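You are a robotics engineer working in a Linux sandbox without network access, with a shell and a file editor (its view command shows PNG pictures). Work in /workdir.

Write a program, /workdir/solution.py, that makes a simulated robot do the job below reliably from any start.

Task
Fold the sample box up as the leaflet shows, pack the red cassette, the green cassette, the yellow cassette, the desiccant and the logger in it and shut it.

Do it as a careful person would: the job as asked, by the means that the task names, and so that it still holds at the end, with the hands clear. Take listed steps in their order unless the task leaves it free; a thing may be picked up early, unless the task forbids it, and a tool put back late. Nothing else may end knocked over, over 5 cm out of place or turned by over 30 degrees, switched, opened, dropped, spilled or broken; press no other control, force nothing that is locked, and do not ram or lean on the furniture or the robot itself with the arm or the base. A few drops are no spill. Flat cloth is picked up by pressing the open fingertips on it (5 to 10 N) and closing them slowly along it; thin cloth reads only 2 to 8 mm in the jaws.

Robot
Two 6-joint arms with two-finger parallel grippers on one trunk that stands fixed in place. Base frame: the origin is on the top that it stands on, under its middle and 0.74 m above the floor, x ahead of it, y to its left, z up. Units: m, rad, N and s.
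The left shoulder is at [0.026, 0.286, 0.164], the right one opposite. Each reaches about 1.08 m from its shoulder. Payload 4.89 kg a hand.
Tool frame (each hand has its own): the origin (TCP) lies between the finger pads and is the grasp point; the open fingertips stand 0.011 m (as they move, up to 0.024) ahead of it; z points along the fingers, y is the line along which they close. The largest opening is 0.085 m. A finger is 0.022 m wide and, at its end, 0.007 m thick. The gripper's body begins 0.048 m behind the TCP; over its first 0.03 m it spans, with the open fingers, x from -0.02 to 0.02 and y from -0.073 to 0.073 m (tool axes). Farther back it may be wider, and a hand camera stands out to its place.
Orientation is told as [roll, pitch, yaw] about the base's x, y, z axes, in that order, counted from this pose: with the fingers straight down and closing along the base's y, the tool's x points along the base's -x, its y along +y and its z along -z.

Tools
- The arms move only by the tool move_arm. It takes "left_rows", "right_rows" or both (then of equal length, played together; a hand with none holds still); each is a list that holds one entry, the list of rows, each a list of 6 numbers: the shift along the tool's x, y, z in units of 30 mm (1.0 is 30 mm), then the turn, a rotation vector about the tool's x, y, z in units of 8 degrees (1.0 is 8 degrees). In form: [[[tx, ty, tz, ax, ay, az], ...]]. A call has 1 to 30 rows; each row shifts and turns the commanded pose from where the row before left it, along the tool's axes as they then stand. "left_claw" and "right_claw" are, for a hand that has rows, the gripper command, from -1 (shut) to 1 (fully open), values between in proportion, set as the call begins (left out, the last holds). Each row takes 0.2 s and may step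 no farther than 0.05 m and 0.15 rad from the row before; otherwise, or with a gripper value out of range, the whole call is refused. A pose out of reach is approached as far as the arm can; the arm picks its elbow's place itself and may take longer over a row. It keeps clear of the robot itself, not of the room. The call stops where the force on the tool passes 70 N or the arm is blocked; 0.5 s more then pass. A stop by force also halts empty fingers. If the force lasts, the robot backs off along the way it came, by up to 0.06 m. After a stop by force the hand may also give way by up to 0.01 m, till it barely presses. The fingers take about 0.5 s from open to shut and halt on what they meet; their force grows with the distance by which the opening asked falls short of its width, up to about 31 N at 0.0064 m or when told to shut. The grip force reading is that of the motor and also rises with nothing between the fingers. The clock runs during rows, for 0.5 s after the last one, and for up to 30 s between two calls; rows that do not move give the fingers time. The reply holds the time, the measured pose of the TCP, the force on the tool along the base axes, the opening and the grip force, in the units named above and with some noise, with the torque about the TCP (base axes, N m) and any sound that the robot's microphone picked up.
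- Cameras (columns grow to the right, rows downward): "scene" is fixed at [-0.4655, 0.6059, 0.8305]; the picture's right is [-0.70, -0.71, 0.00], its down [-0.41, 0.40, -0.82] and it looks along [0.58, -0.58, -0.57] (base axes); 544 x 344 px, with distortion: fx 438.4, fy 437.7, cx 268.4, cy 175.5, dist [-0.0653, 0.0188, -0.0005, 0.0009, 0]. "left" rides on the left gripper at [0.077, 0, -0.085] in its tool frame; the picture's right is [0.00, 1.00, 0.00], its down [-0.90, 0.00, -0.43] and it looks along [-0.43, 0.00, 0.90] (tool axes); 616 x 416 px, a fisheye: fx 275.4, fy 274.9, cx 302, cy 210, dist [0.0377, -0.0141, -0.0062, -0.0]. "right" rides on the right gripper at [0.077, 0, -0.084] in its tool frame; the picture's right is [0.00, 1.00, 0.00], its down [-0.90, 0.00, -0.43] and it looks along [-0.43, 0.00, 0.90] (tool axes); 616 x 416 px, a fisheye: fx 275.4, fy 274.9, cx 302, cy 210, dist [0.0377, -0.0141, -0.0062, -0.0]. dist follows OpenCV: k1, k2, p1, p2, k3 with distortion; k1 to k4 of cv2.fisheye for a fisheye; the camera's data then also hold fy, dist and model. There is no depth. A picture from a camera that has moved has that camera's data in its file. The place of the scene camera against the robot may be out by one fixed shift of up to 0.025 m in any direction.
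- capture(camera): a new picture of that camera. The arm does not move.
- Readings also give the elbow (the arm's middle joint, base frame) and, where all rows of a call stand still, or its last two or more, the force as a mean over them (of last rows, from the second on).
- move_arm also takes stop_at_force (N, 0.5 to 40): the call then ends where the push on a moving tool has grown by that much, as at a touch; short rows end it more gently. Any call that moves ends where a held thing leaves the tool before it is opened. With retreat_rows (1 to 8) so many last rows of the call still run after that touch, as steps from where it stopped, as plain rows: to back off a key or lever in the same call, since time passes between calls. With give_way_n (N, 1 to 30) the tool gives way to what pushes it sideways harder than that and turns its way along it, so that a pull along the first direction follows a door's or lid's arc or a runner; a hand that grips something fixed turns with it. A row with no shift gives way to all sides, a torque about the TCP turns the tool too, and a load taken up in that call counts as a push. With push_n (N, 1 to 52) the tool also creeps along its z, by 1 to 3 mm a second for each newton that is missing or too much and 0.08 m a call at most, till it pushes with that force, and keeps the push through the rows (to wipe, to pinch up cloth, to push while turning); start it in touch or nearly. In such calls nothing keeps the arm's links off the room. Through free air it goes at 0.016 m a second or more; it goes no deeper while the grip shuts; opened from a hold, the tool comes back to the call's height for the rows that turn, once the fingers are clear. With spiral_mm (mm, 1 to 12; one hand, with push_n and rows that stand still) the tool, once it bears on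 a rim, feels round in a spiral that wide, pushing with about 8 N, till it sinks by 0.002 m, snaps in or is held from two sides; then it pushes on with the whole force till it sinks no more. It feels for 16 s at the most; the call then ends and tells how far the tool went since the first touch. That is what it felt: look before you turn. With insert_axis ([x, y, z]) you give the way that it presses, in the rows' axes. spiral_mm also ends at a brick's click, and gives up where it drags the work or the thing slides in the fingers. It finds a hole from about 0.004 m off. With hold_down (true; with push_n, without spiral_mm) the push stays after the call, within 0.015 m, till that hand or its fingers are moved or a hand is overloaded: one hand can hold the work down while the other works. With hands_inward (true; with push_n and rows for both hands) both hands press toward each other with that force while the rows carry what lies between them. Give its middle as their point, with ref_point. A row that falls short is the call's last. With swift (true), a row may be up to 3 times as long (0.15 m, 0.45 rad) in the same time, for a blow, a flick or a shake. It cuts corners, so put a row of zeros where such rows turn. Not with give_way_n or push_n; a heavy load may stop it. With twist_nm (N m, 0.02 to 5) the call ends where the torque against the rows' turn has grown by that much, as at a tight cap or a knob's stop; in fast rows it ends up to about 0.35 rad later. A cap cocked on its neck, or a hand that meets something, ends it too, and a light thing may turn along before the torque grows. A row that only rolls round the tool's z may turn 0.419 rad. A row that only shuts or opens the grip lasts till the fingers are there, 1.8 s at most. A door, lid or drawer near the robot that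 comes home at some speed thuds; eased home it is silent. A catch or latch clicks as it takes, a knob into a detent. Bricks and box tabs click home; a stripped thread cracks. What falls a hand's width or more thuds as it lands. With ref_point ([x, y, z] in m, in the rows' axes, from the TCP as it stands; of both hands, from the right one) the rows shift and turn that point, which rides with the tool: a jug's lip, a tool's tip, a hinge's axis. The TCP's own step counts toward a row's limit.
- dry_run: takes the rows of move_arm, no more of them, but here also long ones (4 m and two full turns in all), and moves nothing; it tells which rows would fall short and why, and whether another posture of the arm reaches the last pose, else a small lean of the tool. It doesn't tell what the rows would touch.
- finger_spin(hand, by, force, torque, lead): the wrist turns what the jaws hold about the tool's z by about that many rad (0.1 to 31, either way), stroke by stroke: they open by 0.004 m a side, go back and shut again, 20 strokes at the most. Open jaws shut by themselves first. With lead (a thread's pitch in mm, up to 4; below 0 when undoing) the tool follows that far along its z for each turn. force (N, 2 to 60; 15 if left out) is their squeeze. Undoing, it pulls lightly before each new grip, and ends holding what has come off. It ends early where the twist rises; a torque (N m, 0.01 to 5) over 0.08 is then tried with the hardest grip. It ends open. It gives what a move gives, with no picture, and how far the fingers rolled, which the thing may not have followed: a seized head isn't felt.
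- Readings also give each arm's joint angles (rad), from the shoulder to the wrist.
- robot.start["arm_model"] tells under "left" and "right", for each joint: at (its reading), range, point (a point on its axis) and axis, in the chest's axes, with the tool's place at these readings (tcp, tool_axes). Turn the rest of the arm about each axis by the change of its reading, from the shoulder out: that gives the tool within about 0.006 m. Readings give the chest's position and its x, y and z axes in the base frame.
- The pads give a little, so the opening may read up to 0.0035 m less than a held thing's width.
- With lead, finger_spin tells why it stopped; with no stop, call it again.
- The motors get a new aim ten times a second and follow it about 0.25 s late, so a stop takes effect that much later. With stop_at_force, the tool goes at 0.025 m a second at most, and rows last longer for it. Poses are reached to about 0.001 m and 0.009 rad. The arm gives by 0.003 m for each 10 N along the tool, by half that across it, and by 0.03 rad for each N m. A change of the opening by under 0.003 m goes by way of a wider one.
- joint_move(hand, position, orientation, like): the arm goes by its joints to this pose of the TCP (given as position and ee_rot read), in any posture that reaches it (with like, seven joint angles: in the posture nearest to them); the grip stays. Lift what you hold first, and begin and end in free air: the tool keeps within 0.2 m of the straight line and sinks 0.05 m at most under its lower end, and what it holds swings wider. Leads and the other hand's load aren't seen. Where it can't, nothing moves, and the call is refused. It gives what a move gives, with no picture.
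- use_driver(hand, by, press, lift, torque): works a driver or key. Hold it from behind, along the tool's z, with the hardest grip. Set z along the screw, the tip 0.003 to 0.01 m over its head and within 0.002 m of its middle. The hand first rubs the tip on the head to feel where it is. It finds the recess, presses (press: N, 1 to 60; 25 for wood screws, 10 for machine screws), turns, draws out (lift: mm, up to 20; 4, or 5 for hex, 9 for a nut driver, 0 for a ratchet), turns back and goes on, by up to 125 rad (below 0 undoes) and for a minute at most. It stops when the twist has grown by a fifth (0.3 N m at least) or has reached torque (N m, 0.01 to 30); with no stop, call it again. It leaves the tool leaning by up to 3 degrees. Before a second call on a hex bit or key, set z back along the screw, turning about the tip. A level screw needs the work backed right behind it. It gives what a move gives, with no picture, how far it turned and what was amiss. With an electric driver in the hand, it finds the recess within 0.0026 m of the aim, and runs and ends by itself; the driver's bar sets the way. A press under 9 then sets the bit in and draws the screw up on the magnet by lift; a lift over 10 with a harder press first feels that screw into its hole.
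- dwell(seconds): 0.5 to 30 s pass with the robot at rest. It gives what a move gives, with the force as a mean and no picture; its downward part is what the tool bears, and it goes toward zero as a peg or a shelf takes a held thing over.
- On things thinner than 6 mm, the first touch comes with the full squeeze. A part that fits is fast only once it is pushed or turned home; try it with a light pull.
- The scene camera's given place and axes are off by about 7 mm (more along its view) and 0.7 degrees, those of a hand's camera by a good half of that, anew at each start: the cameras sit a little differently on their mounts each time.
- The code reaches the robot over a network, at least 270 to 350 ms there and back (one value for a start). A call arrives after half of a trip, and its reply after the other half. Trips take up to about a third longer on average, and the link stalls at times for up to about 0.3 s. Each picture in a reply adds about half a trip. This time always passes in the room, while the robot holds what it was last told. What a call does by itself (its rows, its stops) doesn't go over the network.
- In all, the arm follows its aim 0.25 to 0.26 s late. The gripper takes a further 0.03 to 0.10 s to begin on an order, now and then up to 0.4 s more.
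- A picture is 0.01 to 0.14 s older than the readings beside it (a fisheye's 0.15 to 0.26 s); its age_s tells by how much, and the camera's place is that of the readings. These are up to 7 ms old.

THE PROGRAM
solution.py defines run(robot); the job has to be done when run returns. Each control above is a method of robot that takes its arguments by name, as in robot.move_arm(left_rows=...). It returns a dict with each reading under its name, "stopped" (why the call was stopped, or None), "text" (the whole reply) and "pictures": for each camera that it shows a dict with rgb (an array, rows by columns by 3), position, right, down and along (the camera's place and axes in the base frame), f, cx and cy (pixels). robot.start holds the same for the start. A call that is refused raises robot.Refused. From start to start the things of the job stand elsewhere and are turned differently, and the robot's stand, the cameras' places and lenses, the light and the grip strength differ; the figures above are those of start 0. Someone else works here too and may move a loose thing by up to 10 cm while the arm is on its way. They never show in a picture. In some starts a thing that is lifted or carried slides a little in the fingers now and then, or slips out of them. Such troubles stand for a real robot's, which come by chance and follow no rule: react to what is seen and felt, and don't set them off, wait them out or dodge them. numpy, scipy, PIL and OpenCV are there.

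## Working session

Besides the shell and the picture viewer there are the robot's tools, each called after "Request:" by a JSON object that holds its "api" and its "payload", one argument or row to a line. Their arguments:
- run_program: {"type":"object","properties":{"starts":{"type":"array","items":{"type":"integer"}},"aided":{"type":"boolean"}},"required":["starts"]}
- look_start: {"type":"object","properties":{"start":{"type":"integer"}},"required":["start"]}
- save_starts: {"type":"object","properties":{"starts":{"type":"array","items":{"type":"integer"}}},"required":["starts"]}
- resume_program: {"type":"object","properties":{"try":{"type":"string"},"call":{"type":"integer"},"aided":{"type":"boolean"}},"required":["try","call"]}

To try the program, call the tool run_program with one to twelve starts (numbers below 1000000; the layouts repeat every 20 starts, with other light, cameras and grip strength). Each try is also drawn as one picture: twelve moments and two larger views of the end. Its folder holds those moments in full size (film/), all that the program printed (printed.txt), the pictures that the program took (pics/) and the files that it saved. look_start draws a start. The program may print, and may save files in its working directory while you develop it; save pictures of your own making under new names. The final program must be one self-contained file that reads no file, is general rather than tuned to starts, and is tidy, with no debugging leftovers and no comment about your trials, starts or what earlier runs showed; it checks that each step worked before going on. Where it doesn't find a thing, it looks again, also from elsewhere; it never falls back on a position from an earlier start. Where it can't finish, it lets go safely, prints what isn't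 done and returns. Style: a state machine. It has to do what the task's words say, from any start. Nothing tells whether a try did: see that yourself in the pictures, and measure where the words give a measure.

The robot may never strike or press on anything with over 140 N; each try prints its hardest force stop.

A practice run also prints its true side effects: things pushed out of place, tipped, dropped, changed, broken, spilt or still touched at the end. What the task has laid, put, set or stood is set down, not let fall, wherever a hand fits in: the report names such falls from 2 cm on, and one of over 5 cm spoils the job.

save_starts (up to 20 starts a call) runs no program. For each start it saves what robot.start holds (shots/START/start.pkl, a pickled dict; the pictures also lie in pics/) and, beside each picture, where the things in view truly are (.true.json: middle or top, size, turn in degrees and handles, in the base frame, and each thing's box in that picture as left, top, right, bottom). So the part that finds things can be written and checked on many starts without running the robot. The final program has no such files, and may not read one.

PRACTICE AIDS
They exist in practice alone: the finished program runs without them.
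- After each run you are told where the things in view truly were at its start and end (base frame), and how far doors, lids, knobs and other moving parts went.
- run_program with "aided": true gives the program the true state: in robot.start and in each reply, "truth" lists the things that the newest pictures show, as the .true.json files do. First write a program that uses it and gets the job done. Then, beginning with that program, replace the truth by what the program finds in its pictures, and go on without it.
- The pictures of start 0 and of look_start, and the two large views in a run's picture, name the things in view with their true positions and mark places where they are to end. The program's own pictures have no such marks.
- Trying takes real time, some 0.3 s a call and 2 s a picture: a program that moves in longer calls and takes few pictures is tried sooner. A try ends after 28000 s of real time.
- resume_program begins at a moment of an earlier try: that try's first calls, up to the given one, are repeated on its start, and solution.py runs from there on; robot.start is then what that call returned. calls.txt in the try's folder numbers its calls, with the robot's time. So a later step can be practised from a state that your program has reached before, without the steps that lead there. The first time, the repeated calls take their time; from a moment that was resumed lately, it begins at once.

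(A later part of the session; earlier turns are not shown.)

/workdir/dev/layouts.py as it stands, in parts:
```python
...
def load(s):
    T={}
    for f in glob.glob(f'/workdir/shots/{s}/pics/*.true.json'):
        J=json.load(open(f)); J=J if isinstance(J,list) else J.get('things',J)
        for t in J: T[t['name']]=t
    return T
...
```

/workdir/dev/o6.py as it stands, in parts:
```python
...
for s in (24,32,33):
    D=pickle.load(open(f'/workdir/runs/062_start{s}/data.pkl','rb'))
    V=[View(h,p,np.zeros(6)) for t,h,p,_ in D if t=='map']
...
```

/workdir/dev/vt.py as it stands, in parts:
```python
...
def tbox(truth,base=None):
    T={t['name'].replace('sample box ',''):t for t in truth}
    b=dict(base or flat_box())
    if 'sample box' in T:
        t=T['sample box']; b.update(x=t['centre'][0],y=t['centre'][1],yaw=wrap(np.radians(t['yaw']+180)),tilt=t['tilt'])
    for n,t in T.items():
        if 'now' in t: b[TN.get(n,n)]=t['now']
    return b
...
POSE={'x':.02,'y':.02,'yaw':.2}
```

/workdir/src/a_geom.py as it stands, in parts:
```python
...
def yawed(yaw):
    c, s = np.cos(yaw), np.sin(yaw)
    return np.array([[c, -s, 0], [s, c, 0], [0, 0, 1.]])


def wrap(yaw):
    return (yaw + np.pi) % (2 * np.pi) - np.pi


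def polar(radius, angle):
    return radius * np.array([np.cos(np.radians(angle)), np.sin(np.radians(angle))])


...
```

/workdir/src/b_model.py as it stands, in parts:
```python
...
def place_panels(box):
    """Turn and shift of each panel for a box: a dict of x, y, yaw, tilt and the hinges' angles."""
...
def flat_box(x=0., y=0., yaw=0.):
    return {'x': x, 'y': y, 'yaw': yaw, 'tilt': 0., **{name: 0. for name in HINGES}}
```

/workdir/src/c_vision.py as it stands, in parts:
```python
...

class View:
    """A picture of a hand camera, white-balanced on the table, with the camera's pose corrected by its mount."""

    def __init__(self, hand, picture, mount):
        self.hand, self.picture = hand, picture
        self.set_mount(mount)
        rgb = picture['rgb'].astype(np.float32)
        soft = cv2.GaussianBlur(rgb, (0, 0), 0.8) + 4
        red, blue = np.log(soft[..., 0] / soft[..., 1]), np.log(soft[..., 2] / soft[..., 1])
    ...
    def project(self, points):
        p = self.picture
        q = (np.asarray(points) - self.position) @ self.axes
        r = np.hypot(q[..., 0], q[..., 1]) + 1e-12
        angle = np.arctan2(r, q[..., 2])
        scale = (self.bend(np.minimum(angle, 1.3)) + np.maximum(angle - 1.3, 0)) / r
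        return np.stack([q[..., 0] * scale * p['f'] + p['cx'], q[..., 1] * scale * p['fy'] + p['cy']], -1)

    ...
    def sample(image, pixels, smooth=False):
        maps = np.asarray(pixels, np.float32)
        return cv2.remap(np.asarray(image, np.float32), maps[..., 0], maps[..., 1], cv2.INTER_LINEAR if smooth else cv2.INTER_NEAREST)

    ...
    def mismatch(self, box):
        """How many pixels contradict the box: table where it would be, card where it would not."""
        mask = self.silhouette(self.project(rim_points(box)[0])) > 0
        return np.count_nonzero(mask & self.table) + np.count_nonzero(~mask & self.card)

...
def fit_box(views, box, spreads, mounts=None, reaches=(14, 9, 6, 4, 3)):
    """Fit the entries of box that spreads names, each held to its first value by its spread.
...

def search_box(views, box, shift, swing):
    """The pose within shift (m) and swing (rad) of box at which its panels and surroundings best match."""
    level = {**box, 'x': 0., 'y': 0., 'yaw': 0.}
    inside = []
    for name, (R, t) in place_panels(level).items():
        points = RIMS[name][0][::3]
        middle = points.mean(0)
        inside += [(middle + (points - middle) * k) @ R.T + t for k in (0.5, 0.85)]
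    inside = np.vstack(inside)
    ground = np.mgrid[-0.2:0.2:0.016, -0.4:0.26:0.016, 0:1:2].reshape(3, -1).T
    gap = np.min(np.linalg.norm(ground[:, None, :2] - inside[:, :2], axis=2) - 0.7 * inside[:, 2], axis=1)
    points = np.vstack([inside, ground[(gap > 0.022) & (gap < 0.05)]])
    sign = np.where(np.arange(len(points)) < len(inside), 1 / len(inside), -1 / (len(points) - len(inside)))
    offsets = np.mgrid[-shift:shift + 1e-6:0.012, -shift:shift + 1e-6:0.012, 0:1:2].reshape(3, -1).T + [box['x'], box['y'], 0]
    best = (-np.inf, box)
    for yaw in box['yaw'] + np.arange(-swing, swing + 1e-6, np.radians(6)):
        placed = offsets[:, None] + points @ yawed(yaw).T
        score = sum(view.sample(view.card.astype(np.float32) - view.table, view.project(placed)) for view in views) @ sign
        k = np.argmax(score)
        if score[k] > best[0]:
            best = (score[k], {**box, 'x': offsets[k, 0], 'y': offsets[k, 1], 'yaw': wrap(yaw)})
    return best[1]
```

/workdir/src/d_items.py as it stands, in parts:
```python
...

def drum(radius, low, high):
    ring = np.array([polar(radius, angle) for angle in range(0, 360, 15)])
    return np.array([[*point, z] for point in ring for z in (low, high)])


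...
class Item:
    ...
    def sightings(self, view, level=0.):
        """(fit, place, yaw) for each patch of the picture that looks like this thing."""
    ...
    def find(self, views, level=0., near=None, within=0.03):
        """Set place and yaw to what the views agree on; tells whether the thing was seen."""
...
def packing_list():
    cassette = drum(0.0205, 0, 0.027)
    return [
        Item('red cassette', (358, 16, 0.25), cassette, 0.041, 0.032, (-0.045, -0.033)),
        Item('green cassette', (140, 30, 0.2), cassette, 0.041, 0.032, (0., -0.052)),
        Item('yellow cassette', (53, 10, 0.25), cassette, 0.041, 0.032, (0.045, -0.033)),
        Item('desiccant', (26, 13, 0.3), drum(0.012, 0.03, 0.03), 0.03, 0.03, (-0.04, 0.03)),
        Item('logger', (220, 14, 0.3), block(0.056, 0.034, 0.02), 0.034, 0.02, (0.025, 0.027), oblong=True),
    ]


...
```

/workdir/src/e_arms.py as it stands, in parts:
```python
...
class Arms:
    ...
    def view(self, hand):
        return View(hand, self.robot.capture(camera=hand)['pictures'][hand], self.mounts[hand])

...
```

View /workdir/v/a.png

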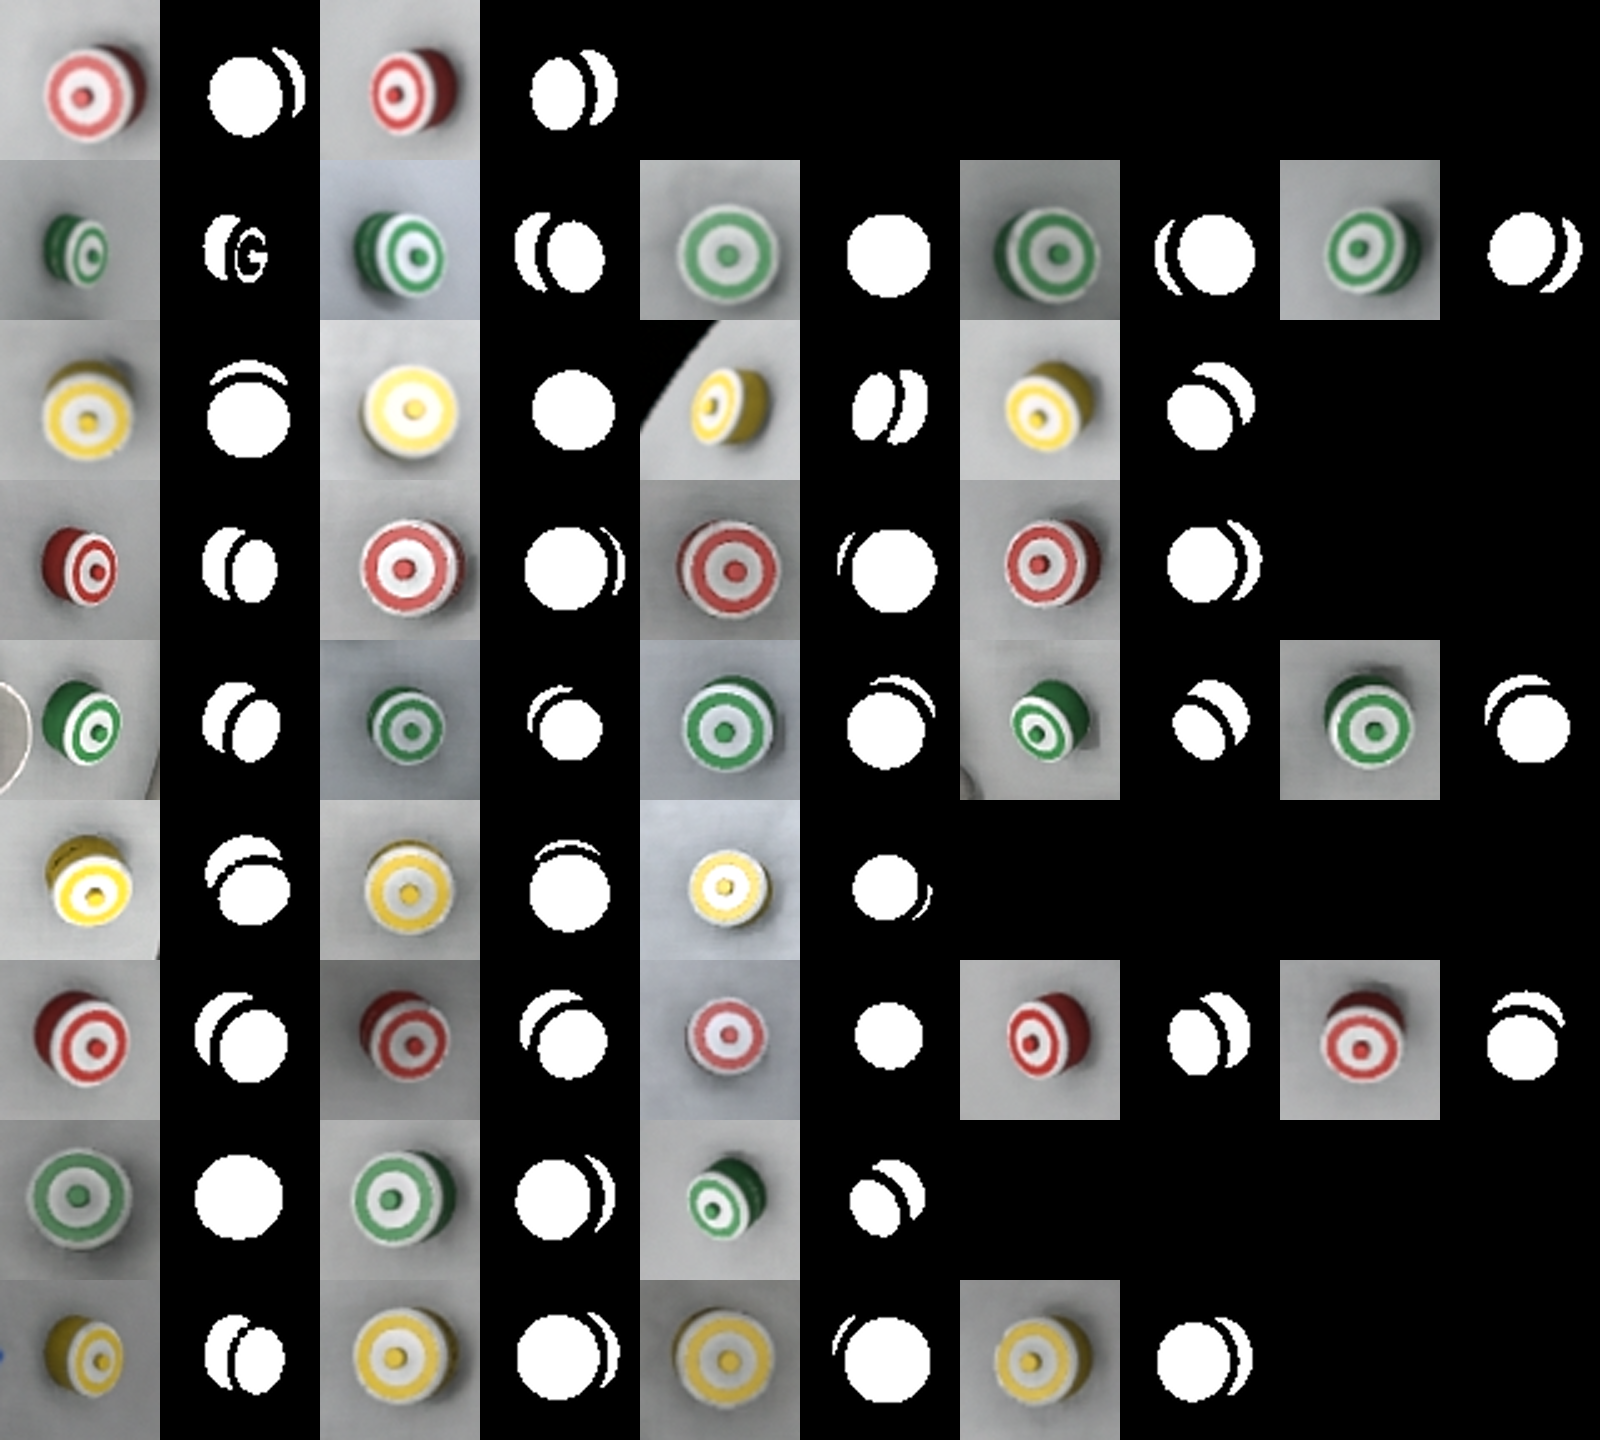

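```bash
cd /workdir/src && python - <<'EOF'
s=open('c_vision.py').read()
i=s.index('def search_box')
s=s[:i]+'''def search_box(views, box, shift, swing, step=0.02):
    """The pose within shift (m) and swing (rad) of box at which its panels and surroundings best match."""
    inside = []
    for name, (R, t) in place_panels({**box, 'x': 0., 'y': 0., 'yaw': 0.}).items():
        points = RIMS[name][0][1::6]
        middle = RIMS[name][0].mean(0)
        inside.append((middle + (points - middle) * 0.75) @ R.T + t)
    inside = np.vstack(inside)
    ground = np.mgrid[-0.2:0.21:0.025, -0.4:0.27:0.025, 0:1:2].reshape(3, -1).T
    gap = np.min(np.linalg.norm(ground[:, None, :2] - inside[:, :2], axis=2) - 0.7 * inside[:, 2], axis=1)
    around = ground[(gap > 0.028) & (gap < 0.06) & ((np.abs(ground[:, 0]) > SIDE_X) | (np.abs(ground[:, 1] + 0.1) > 0.2))]
    points = np.vstack([inside, around]).astype(np.float32)
    sign = np.r_[np.full(len(inside), 1 / len(inside)), np.full(len(around), -1 / len(around))]
    offsets = np.mgrid[-shift:shift + 1e-6:step, -shift:shift + 1e-6:step, 0:1:2].reshape(3, -1).T + [box['x'], box['y'], 0]
    evidence = [view.card.astype(np.float32) - view.table for view in views]
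    tried = []
    for yaw in box['yaw'] + np.arange(-swing, swing + 1e-6, step * 8):
        placed = offsets[:, None] + points @ yawed(yaw).T
        score = sum(view.sample(shown, view.project(placed)) for view, shown in zip(views, evidence)) @ sign
        k = np.argmax(score)
        tried.append((score[k], {**box, 'x': offsets[k, 0], 'y': offsets[k, 1], 'yaw': wrap(yaw)}))
    tried.sort(key=lambda entry: -entry[0])
    fitted = [fit_box(views, guess, POSE_SPREADS, reaches=(20, 20, 14, 9, 6))[0] for _, guess in tried[:4]]
    return min(fitted, key=lambda guess: sum(view.mismatch(guess) for view in views))


'''
s=s.replace("class View:","POSE_SPREADS = {'x': 0.02, 'y': 0.02, 'yaw': 0.2}\n\n\nclass View:")
open('c_vision.py','w').write(s)
s=open('d_items.py').read()
s=s.replace('''def drum(radius, low, high):
    ring = np.array([polar(radius, angle) for angle in range(0, 360, 15)])
    return np.array([[*point, z] for point in ring for z in (low, high)])
''','''def disc(radius, height):
    return np.array([[*polar(radius, angle), height] for angle in range(0, 360, 15)])
''').replace("drum(0.0205, 0, 0.027)","disc(0.0175, 0.027)").replace("drum(0.012, 0.03, 0.03)","disc(0.012, 0.03)")
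open('d_items.py','w').write(s)
EOF
cd ../dev && cat > o5.py <<'EOF'
from vt import *
A={}
for s in (24,32,33):
    D=pickle.load(open(f'/workdir/runs/062_start{s}/data.pkl','rb'))
    m={h:np.zeros(6) for h in HANDS}
    V=[View(h,p,m[h]) for t,h,p,_ in D if t=='cal']; b0=tbox(D[0][3]); t=time.time()
    g=search_box(V,flat_box(0.15,-0.15),0.2,np.pi); print('search',time.time()-t,[round(g[k]-b0[k],3) for k in POSE])
    b,q,e=fit_box(V,g,POSE,m)
    V=[View(h,p,m[h]) for t,h,p,_ in D]
    T={t['name']:t for d in D for t in d[3]}
    for it in packing_list():
        it.find(V); c=np.array(T[it.name]['centre'][:2]); print(it.name[:6],((it.place-c)*1000).round(1),round((np.degrees(it.yaw)-T[it.name]['yaw']+90)%180-90) if it.oblong else '',' '.join(f'{f:.2f}:{np.linalg.norm(p-c)*1000:.0f}' for v in V for f,p,y in it.sightings(v)))
        for v in V:
            for f,p,y in it.sightings(v):
                if f>.8 and np.linalg.norm(p-c)<.01: A.setdefault(it.name[-8:],[]).append(np.r_[(c-v.position[:2])/(v.position[2]-.03),p-c])
for n,a in A.items():
    a=np.array(a); print(n,'dz',(a[:,:2]*a[:,2:]).sum()/(a[:,:2]**2).sum(),a[:,2:].std(0))
EOF
python o5.py
```

```text
search 1.4984784126281738 [np.float64(0.002), np.float64(-0.003), np.float64(0.014)]
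red ca [0.3 0.3]  1.00:1 0.62:32 1.00:1 0.71:34 1.00:1 1.00:1 0.99:1 0.97:0 1.00:1 0.65:34 0.55:2
green  [ 0.  -0.2]  0.90:42 0.65:47 0.91:42 0.63:31 0.97:1 0.98:0 0.93:1 0.97:1 0.96:0
yellow [-0.5 -0.3]  1.00:1 1.00:0 0.99:1 0.99:1 0.99:1 0.99:1 1.00:1 0.61:29 1.00:2 1.00:2
desicc [-0.  -0.6]  1.00:1 1.00:0 1.00:0 1.00:1 1.00:1 0.55:333 0.91:2 0.95:2
logger [0.5 0.4] 0 0.89:2 0.88:2 0.64:2 0.91:2 0.90:1 1.00:1 0.92:1
search 1.2131259441375732 [np.float64(0.003), np.float64(-0.002), np.float64(0.007)]
red ca [ 1.3 -0.1]  0.66:259 0.91:303 0.55:28 1.00:2 1.00:1 0.99:0 1.00:1 0.70:311 1.00:1
green  [ 0.5 -1. ]  0.56:28 1.00:2 1.00:2 1.00:1 0.57:29 1.00:1 0.98:1 0.97:1
yellow [ 1.3 -0.4]  0.98:1 0.98:1 0.68:5 0.99:3 0.96:2 0.98:1 1.00:1 0.97:1 0.55:13
desicc [ 0.5 -1.7]  0.72:4 0.69:324 0.91:3 0.64:315 0.88:338 0.73:381 1.00:3 0.71:342 0.65:7 1.00:2 1.00:1 1.00:3 1.00:2 1.00:1
logger [ 1.  -0.5] -2 0.59:6 0.69:2 0.93:2 0.93:2 0.91:2 0.92:1 0.95:1 0.92:1
search 1.2362210750579834 [np.float64(0.0), np.float64(0.001), np.float64(-0.006)]
red ca [-0.5  0.7]  0.73:34 1.00:0 0.63:31 1.00:0 0.92:441 1.00:1 1.00:2 0.97:2 0.97:1 1.00:1 1.00:1 1.00:0
green  [-1.4  0.3]  0.64:33 0.94:1 0.75:36 0.74:36 0.64:32 0.97:2 0.56:29 1.00:2 0.95:1 0.98:2 0.94:1 0.94:2
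yellow [-1.6  0.8]  0.98:1 0.97:3 0.57:6 1.00:3 1.00:1 1.00:1 0.99:2
desicc [-0.9  0.6]  0.64:499 0.90:1 0.63:300 0.99:2 1.00:2 0.99:1 1.00:0
logger [-1.6  0.7] -3 0.65:3 0.93:1 0.94:3 0.95:3 0.92:2 0.95:1 0.91:2
cassette dz 0.000580166753741596 [0.0011 0.0008]
esiccant dz 0.0007882681862529071 [0.001  0.0012]
logger dz 0.0011634133113869653 [0.0015 0.001 ]
```

```bash
cd /workdir && for r in 035 037 038 044; do echo "## $r"; cat runs/${r}_start11/log.txt | sed 's/ \(LFE\|RFE\|LBE\|RBE\)=-\?[0-9]*//g; s/ op\([0-9.]*\) g[0-9]*/ o\1/' | cut -c1-130; done; for r in 045 054 058; do echo "## $r";  cat runs/${r}_start11/log.txt | sed 's/ \(LFE\|RFE\|LBE\|RBE\|FW\|IW\|WT\|LS\|RS\)=-\?[0-9]*//g; s/ op\([0-9.]*\) g[0-9]*/ o\1/' | cut -c1-110 | head -24; done
```

```text
## 035
#2 open l -0.6 156.2 59.9 F 0.1 -0.7 -0.5 op50.5  | B(167,-18,1) FW=43 IW=1 LS=91 RS=91
#3 over l 0.2 47.1 59.2 F 0.7 1.5 3.0 op50.5  | B(167,-18,1) FW=90 IW=10 LS=91 RS=91
#4 A190 l -0.1 46.2 47.3 F -0.1 0.8 1.6 op51.1  | B(167,-18,1) FW=90 IW=10 LS=91 RS=91
#5 A205 l -0.2 48.4 39.2 F 0.4 -0.7 4.2 op46.0  | B(167,-18,1) FW=90 IW=12 LS=91 RS=91
#6 A220 l 0.2 52.0 32.6 F -0.9 -1.0 4.8 op40.8  | B(167,-18,1) FW=90 IW=26 LS=91 RS=91
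#7 A235 l 0.2 58.5 25.4 F -0.6 -1.9 3.8 op32.8  | B(168,-17,1) FW=90 IW=40 LS=91 RS=91
#8 A250 l 0.2 65.7 21.7 F -0.2 -2.8 3.7 op24.1  | B(167,-17,1) FW=90 IW=54 LS=91 RS=91
#9 A260 l 0.0 72.2 21.1 F 0.7 -0.9 7.9 op20.5  | B(167,-17,1) FW=89 IW=62 LS=91 RS=91
#10 A270 l 0.2 76.6 21.4 F 0.2 -3.5 7.3 op19.3  | B(167,-16,1) FW=89 IW=69 LS=91 RS=92
#11 A270 l 0.3 80.8 21.4 F -0.5 -3.9 6.3 op19.3  | B(167,-16,1) FW=89 IW=71 LS=91 RS=92
#12 opened l 0.6 81.2 24.0 F -0.4 -1.2 1.4 op41.0  | B(167,-17,1) FW=87 IW=60 LS=91 RS=92
#13 up l -1.7 83.0 99.0 F -0.4 0.0 0.3 op40.6  | B(167,-16,1) FW=52 IW=39 LS=91 RS=92
## 037
#1  l 0.2 78.3 21.1 F 0.8 -1.0 7.5 o20.7 taken | B(167,-17,1) FW=89 IW=62 RS=91 WT=97
#2 open l -0.3 73.6 17.5 F 0.3 -1.6 0.9 o32.5  | B(167,-17,1) FW=88 IW=51 RS=92 WT=96
#3 low l 0.1 73.4 5.5 F 0.4 -2.4 0.8 o32.8  | B(167,-17,1) FW=89 IW=56 RS=92 WT=97
#4 pinch l -0.2 79.0 5.5 F -1.4 -3.1 2.9 o9.3  | B(167,-21,1) FW=90 IW=110 RS=92 WT=71
#5 pinch l 0.2 83.5 5.3 F 0.5 -4.2 3.9 o9.3  | B(167,-16,1) FW=90 IW=109 RS=92 WT=71
#6 dwell l 0.1 84.1 5.2 F -1.7 0.9 11.4 o9.3  | B(167,-16,1) FW=90 IW=108 RS=92 WT=72
t: 238.4
left_position: [0.1661, 0.0674, 0.0297]
left_ee_rot: [-0.009, 0.0, -3.129]
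left_force: [-1.7, 0.9, 11.4]
left_mean force: [-0.19, -1.81, 6.14]
left_wrist_torque: [-0.14, 0.31, -0.17]
left_opening: 0.0093
left_grasp_force: 38.7
left_joint angles: [0.909, 0.031, 0.0, 2.478, 2.503, 1.576, -2.22]
left_elbow: [0.0611, 0.4048, 0.591]
right_position: [0.1679, -0.1014, 0.0453]
right_ee_rot: [0.002, -0.002, 1.581]
right_force: [-0.3, -0.3, 7.4]
right_mean force: [-0.4, 0.47, 7.05]
right_wrist_torque: [-0.01, -0.02, -0.01]
right_opening: 0.0881
right_grasp_force: 0.1
right_joint angles: [0.833, -0.106, 0.0, 2.546, 2.44, 1.567, -0.749]
right_elbow: [0.0244, -0.4487, 0.5851]
chest position: [-0.0, 0.0, 0.164]
chest axes: [[1.0, 0.0, 0.0001], [0.0, 1.0, 0.0], [-0.0001, 0.0, 1.0]]
head pan, tilt: [-0.079, 1.127]
#8 opened l -0.1 84.5 5.8 F 0.1 -0.2 0.0 o40.2  | B(167,-16,1) FW=90 IW=104 LS=91 RS=92 WT=75
#9 up l 0.9 84.5 86.3 F 0.2 -0.6 -0.6 o40.2  | B(167,-16,1) FW=90 IW=103 LS=91 RS=92 WT=76
## 038
#1  l 0.8 83.8 86.3 F 0.3 -0.6 -0.9 o40.1 taken | B(167,-16,1) FW=90 IW=103 LS=91 RS=92 WT=76
#2 above l 0.6 80.4 69.7 F -0.7 -0.7 -0.3 o0.0  | B(167,-16,1) FW=90 IW=102 LS=91 RS=92 WT=76
#3 press l -0.6 79.7 55.2 F -0.0 -0.3 0.0 o0.0  | B(167,-16,1) FW=90 IW=102 LS=91 RS=92 WT=77
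#4 sound l -0.4 80.4 53.9 F -0.9 0.0 6.1 o0.0 heard: click, click | B(167,-16,1) FW=90 IW=98 LS=91 RS=92 WT=82
#4 press l -0.4 80.4 53.9 F -0.9 0.0 6.1 o0.0 heard: click, click | B(167,-16,1) FW=90 IW=98 LS=91 RS=92 WT=82
#5 press l -0.4 79.1 53.3 F -4.3 -0.1 16.0 o0.0  | B(167,-16,1) FW=90 IW=94 LS=91 RS=92 WT=85
#6 press l -0.4 79.1 52.3 F -7.1 2.8 26.6 o0.0  | B(167,-16,1) FW=90 IW=86 LS=91 RS=92 WT=94
#7 up l -0.8 81.0 82.8 F 0.3 0.2 -0.1 o0.0  | B(167,-16,1) FW=90 IW=86 LS=91 RS=92 WT=93
#13  r -0.7 -0.3 77.1 F 0.9 0.2 0.5 o85.3 taken | B(167,-16,1) FW=90 IW=86 LS=91 RS=92 WT=93
## 044
#1  l -0.6 199.3 148.7 F -0.0 -0.4 -0.7 o0.1 taken | B(167,-16,1) FW=90 IW=86 LS=91 RS=92 WT=93
#6 pinch l 81.1 -30.6 28.8 F 0.7 -0.5 0.3 o2.8  | B(167,-16,1) FW=90 IW=86 LS=91 RS=92 WT=93
#7 slid l 81.2 -30.4 29.2 F 0.5 -0.5 0.3 o2.8  | B(168,100,0) FW=90 IW=86 LS=90 RS=92 WT=93
#9 let go l 81.8 -31.1 93.1 F 0.5 0.2 -0.3 o44.9  | B(168,100,0) FW=90 IW=86 LS=90 RS=92 WT=93
#14 hold r 29.7 -240.1 2.4 F -7.7 -1.2 36.0 o0.1  | B(168,100,0) FW=90 IW=86 WT=93
#19 edge l 30.8 88.7 -0.1 F 0.2 20.7 6.5 o0.0  | B(168,98,0) FW=91 IW=86 LS=90 WT=93
#20 arc l 30.8 45.3 111.5 F 0.1 5.1 2.6 o0.0  | B(168,78,0,tilt40) BW=38 FW=89 IW=86 LS=89 LID=2 WT=93
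#21 up48 l 30.7 27.7 128.8 F 0.5 4.3 2.6 o0.0  | B(168,69,0,tilt48) BW=47 FW=89 IW=86 LS=89 LID=1 WT=93
#22 up55 l 29.0 10.2 139.2 F 0.9 0.6 -0.1 o0.0  | B(168,60,0,tilt56) BW=50 FW=89 IW=86 LS=89 LID=6 WT=93
#23 up62 l 28.8 -10.4 145.7 F 0.0 0.7 -0.6 o0.0  | B(168,49,0,tilt64) FW=89 IW=86 LS=89 LID=9 WT=93
#24 up70 l 29.5 -34.2 147.3 F -0.4 0.5 0.9 o0.0  | B(168,37,0,tilt72) FW=89 IW=86 LS=89 LID=10 WT=93
#25 up80 l 29.5 -60.8 150.3 F 1.1 1.7 -0.1 o0.0  | B(169,24,0,tilt81) FW=89 IW=86 LS=89 LID=11 WT=93
#26 up91 l 28.8 -90.0 152.6 F 0.3 0.6 -0.3 o0.0  | B(169,9,0,tilt91) FW=89 IW=86 LS=89 LID=12 WT=93
#27  l 28.8 -90.0 152.6 F 0.3 0.6 -0.3 o0.0 taken | B(169,9,0,tilt91) BW=79 FW=89 IW=86 LS=89 LID=12 WT=93
#28 down l 29.4 103.4 90.8 F -0.9 0.7 -0.7 o0.0  | B(168,90,0,tilt26) BW=26 FW=89 IW=87 WT=93
#29  l 29.4 103.4 90.8 F -0.9 0.7 -0.7 o0.0 taken | B(168,90,0,tilt26) BW=26 FW=89 IW=87 WT=93
#31 flat l 29.7 82.0 53.6 F 0.4 0.8 0.3 o0.0  | B(168,98,0) FW=89 IW=87 LS=90 WT=93
#32 up l 28.6 22.1 142.7 F 0.2 0.4 0.0 o0.0  | B(168,98,0) FW=89 IW=87 LS=90 WT=93
#33  l 28.6 22.1 142.7 F 0.2 0.4 0.0 o0.0 taken | B(168,98,0) FW=89 IW=87 LS=90 WT=93
## 045
#1  l 28.2 23.6 142.7 F -0.0 -0.4 -0.7 o0.3 taken | B(168,98,0)
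#4  r 29.5 -242.9 144.7 F 0.1 -0.4 -0.1 o0.1 taken | B(168,99,0)
#7 pinch l 84.2 -29.5 27.5 F 0.8 -1.0 -0.3 o2.8  | B(171,99,0) BW=1
#8 slid l 83.4 -29.6 28.4 F 0.6 0.1 -0.8 o2.8  | B(140,110,0) BW=1
#10 let go l 81.1 -31.3 92.0 F 0.0 -0.1 -0.5 o44.6  | B(140,110,0) BW=2 LID=-1
#15 hold r -50.9 -230.2 2.0 F -3.4 -5.4 34.0 o0.1  | B(140,110,0,tilt2) BW=2
#20 edge l 118.5 -228.8 -1.0 F 16.8 1.3 3.4 o0.0  | B(141,110,0,tilt2) BW=2
#21 arc l 109.9 -228.4 24.4 F 13.1 1.9 3.9 o0.0  | B(140,110,0,tilt2) BW=2 LW=37
#22 rel l 125.9 -228.9 1.8 F -0.2 -0.2 0.5 o0.0  | B(140,110,0,tilt2) BW=2 LW=14
#23 over l 51.7 -228.9 14.2 F -0.2 -0.5 5.6 o0.0  | B(140,110,0,tilt2) BW=2 LW=150
#25 done l 99.0 -229.1 89.8 F 0.0 -0.4 0.0 o0.0  | B(140,110,0,tilt2) BW=2 LW=88
#32 hold l 36.0 -229.3 4.5 F -5.9 7.7 34.2 o0.0  | B(141,110,0,tilt2) BW=2 LW=88
#36 edge r -117.8 -230.8 -0.7 F -17.3 -3.4 12.9 o0.1  | B(143,109,0,tilt3) BW=2 LW=88
#37 arc r -110.2 -232.0 20.1 F -16.1 -1.7 4.0 o0.1  | B(144,109,0,tilt3) BW=2 LW=88 RW=30
#38 rel r -125.7 -231.8 -0.1 F 0.6 -0.2 0.1 o0.1  | B(144,109,0,tilt3) BW=2 LW=88 RW=10
#39 over r -50.8 -230.8 12.5 F -0.5 1.3 6.0 o0.1  | B(146,108,0,tilt3) BW=2 LW=88 RW=153
#41 done r -97.0 -231.4 88.0 F -0.4 0.4 0.8 o0.1  | B(146,108,0,tilt3) BW=2 LW=88 RW=90
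#46  l 35.9 -229.8 119.9 F -1.2 -0.4 -0.5 o0.0 taken | B(143,110,-1) BW=3 LW=88 LID=-1 RW=90
## 054
#2  l 35.8 -229.7 120.0 F 0.0 -0.4 -0.7 o0.1 taken | B(143,110,-1) BW=3 LW=88 LID=-1 RW=90
#5 pinch l 80.4 -29.1 27.3 F 0.4 -0.7 -0.8 o3.0  | B(142,110,-1) BW=3 LW=88 RW=90
#6 slid l 82.1 -28.3 27.3 F -0.5 0.1 -0.5 o3.0  | B(176,102,0) BW=3 LW=88 RW=90
#8 let go l 82.5 -30.6 93.6 F 0.0 -0.5 -1.2 o44.8  | B(176,102,0) BW=3 LW=88 RW=90
#11 hold l -0.2 -164.4 3.8 F -5.4 2.5 28.9 o0.0  | B(176,101,0,tilt3) BW=3 LW=88 RW=90
#16 edge r 31.5 -341.4 -0.9 F 1.7 -18.4 3.5 o0.1  | B(176,101,0,tilt3) BW=3 LW=88 RW=90
#17 arc r 31.7 -331.7 25.5 F 2.3 -14.9 7.8 o0.1  | B(176,102,0,tilt3) BW=3 LW=88 FLAP=39 RW=90
#18 rel r 31.2 -346.9 2.7 F -0.4 -0.5 0.6 o0.1  | B(176,102,0,tilt3) BW=3 LW=88 FLAP=15 RW=90
#19 over r 31.0 -288.7 28.8 F 0.0 -1.9 1.5 o0.1  | B(175,102,0,tilt3) BW=3 LW=88 FLAP=111 RW=90
#20 done r 30.1 -320.5 91.2 F 0.2 0.0 -0.5 o0.1  | B(175,102,0,tilt3) BW=3 LW=88 FLAP=57 RW=90
#26 pinch l 45.1 84.8 29.6 F -0.1 0.6 0.4 o9.7  | B(175,104,0) LW=88 LID=-1 FLAP=57 RW=90
#31 edge r 30.9 -301.4 1.2 F 0.2 -5.3 10.5 o0.1  | B(175,104,0) LW=88 LID=-3 FLAP=1 RW=90
#32 edge r 30.5 -300.2 1.3 F 0.8 -4.4 8.1 o0.1  | B(175,105,0) LW=88 LID=-3 FLAP=1 RW=90
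#33 edge r 30.5 -300.1 1.2 F 1.5 -5.5 9.2 o0.1  | B(175,105,0) LW=88 LID=-3 FLAP=1 RW=90
#34 edge r 30.4 -299.3 1.1 F 2.0 -5.7 10.7 o0.1  | B(175,105,0) BW=3 LW=88 LID=-4 FLAP=1 RW=90
#35 arc r 29.6 -247.4 135.2 F -0.6 -0.0 -0.8 o0.1  | B(175,104,0) LW=88 LID=-3 FLAP=18 RW=90
#36 up48 r 28.5 -227.9 157.5 F 1.0 0.1 0.2 o0.1  | B(175,104,0) LW=88 LID=-3 FLAP=18 RW=90
#37 up55 r 28.8 -207.2 172.6 F -0.6 -0.1 -0.2 o0.1  | B(175,104,0) BW=4 LW=88 LID=-3 RW=90
#38 up62 r 30.1 -182.3 181.3 F -0.1 0.3 0.5 o0.1  | B(175,104,0) BW=4 LW=88 LID=-3 RW=90
#39 up70 r 29.6 -154.4 185.5 F 0.3 0.6 -0.6 o0.1  | B(175,104,0) BW=4 LW=88 LID=-3 RW=90
#40 up80 r 29.5 -119.8 190.2 F -0.5 -1.1 0.8 o0.1  | B(175,104,0) BW=4 LW=88 LID=-3 RW=90
#41 up91 r 28.5 -83.7 192.7 F -0.5 -0.5 0.2 o0.1  | B(176,104,0) BW=4 LW=88 LID=-3
#42 t10 r 11.7 -76.3 191.7 F -0.0 0.4 0.0 o0.1  | B(176,104,0) BW=4 LW=88 LID=-3
#43 t20 r 12.3 -52.1 185.1 F 0.0 0.0 0.5 o0.1  | B(176,104,0) BW=4 LW=88 LID=-3
## 058
#1  l 44.1 83.2 31.7 F 0.1 0.1 -0.7 o9.7 taken | B(175,106,0) LW=88 FLAP=59
#3 flap r 36.3 -300.4 26.3 F 0.6 -2.1 -0.7 o0.1  | B(175,106,0) LW=88 LID=-1 FLAP=91 RW=90
#4 s10 r 35.4 -293.6 56.0 F -0.3 -3.0 0.4 o0.1  | B(175,106,0) LW=88 FLAP=93 RW=90
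#5 s23 r 36.1 -277.3 101.3 F -1.5 -1.9 0.6 o0.1  | B(175,106,0) LW=88 LID=2 FLAP=89 RW=90
#6 s36 r 35.6 -248.5 142.3 F -0.7 -1.6 1.4 o0.1  | B(175,106,0) LW=88 LID=4 FLAP=89 RW=90
#7 s49 r 36.2 -213.5 175.1 F -1.0 -2.6 1.1 o0.1  | B(175,106,0) LW=88 LID=6 FLAP=87 RW=90
#8 s62 r 36.7 -171.8 199.9 F -0.4 -1.0 1.6 o0.1  | B(175,105,0) LW=88 LID=9 FLAP=85 RW=90
#9 s75 r 36.9 -125.1 213.0 F 0.4 -0.2 0.9 o0.1  | B(175,105,0) LW=88 LID=11 FLAP=85 RW=90
#10 s88 r 36.5 -77.5 215.9 F 0.1 -0.8 1.4 o0.1  | B(175,105,0) LW=88 LID=12 FLAP=86 RW=90
#11 rel r 36.4 -307.7 129.6 F 0.4 -0.9 -0.2 o0.1  | B(175,105,0) LW=88 FLAP=59
#12  r 29.7 -318.7 131.4 F 0.4 -0.9 -0.2 o0.1 taken | B(175,105,0) LW=88 FLAP=59
#14 a25 r 14.6 -292.4 69.4 F -0.5 0.4 0.5 o0.1  | B(175,105,0) LW=88 FLAP=60 RW=90
#15 a35 r 14.9 -274.4 100.8 F -0.2 -0.0 0.3 o0.1  | B(175,105,0) LW=88 LID=1 FLAP=61 RW=90
#16 a45 r 14.8 -249.5 129.6 F -0.6 -0.4 0.6 o0.1  | B(175,105,0) LW=88 LID=2 FLAP=60 RW=90
#17 a55 r 13.7 -221.4 154.9 F -0.5 -0.0 -0.6 o0.1  | B(175,105,0) LW=88 LID=4 FLAP=59 RW=90
#18 a65 r 14.3 -188.6 173.4 F -0.1 -0.4 -0.2 o0.1  | B(175,105,0) LW=88 LID=6 FLAP=59 RW=90
#19 a75 r 12.9 -154.1 185.3 F -0.1 -0.4 -0.2 o0.1  | B(175,105,0) LW=88 LID=7 FLAP=59 RW=90
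#20 a85 r 14.2 -116.4 191.7 F 0.2 -0.5 0.4 o0.1  | B(175,105,0) LW=88 LID=9 FLAP=59 RW=90
#21 t5 r -5.1 -87.6 190.0 F 0.5 -0.2 0.1 o0.1  | B(175,106,0) LW=88 LID=8 FLAP=59 RW=90
#22 t15 r -5.7 -66.0 180.6 F -0.1 -0.8 -0.2 o0.1  | B(175,106,0) LW=88 LID=14 FLAP=59 RW=90
#23 t25 r -6.1 -46.3 168.1 F 0.4 -0.5 0.3 o0.1  | B(175,106,0) LW=88 LID=23 FLAP=59 RW=90
#24 t35 r -5.3 -30.2 151.5 F -0.4 0.2 1.4 o0.1  | B(175,106,0) LW=88 LID=33 FLAP=59 RW=90
#26 unpinched l 78.5 83.4 83.1 F 0.1 0.4 0.1 o40.7  | B(175,106,0) LW=88 LID=33 FLAP=59 RW=90
#28  l 70.1 141.0 146.2 F 0.5 0.9 0.1 o0.2 taken | B(175,106,0) BW=90 LW=88 LID=33 FLAP=59 RW=90
```

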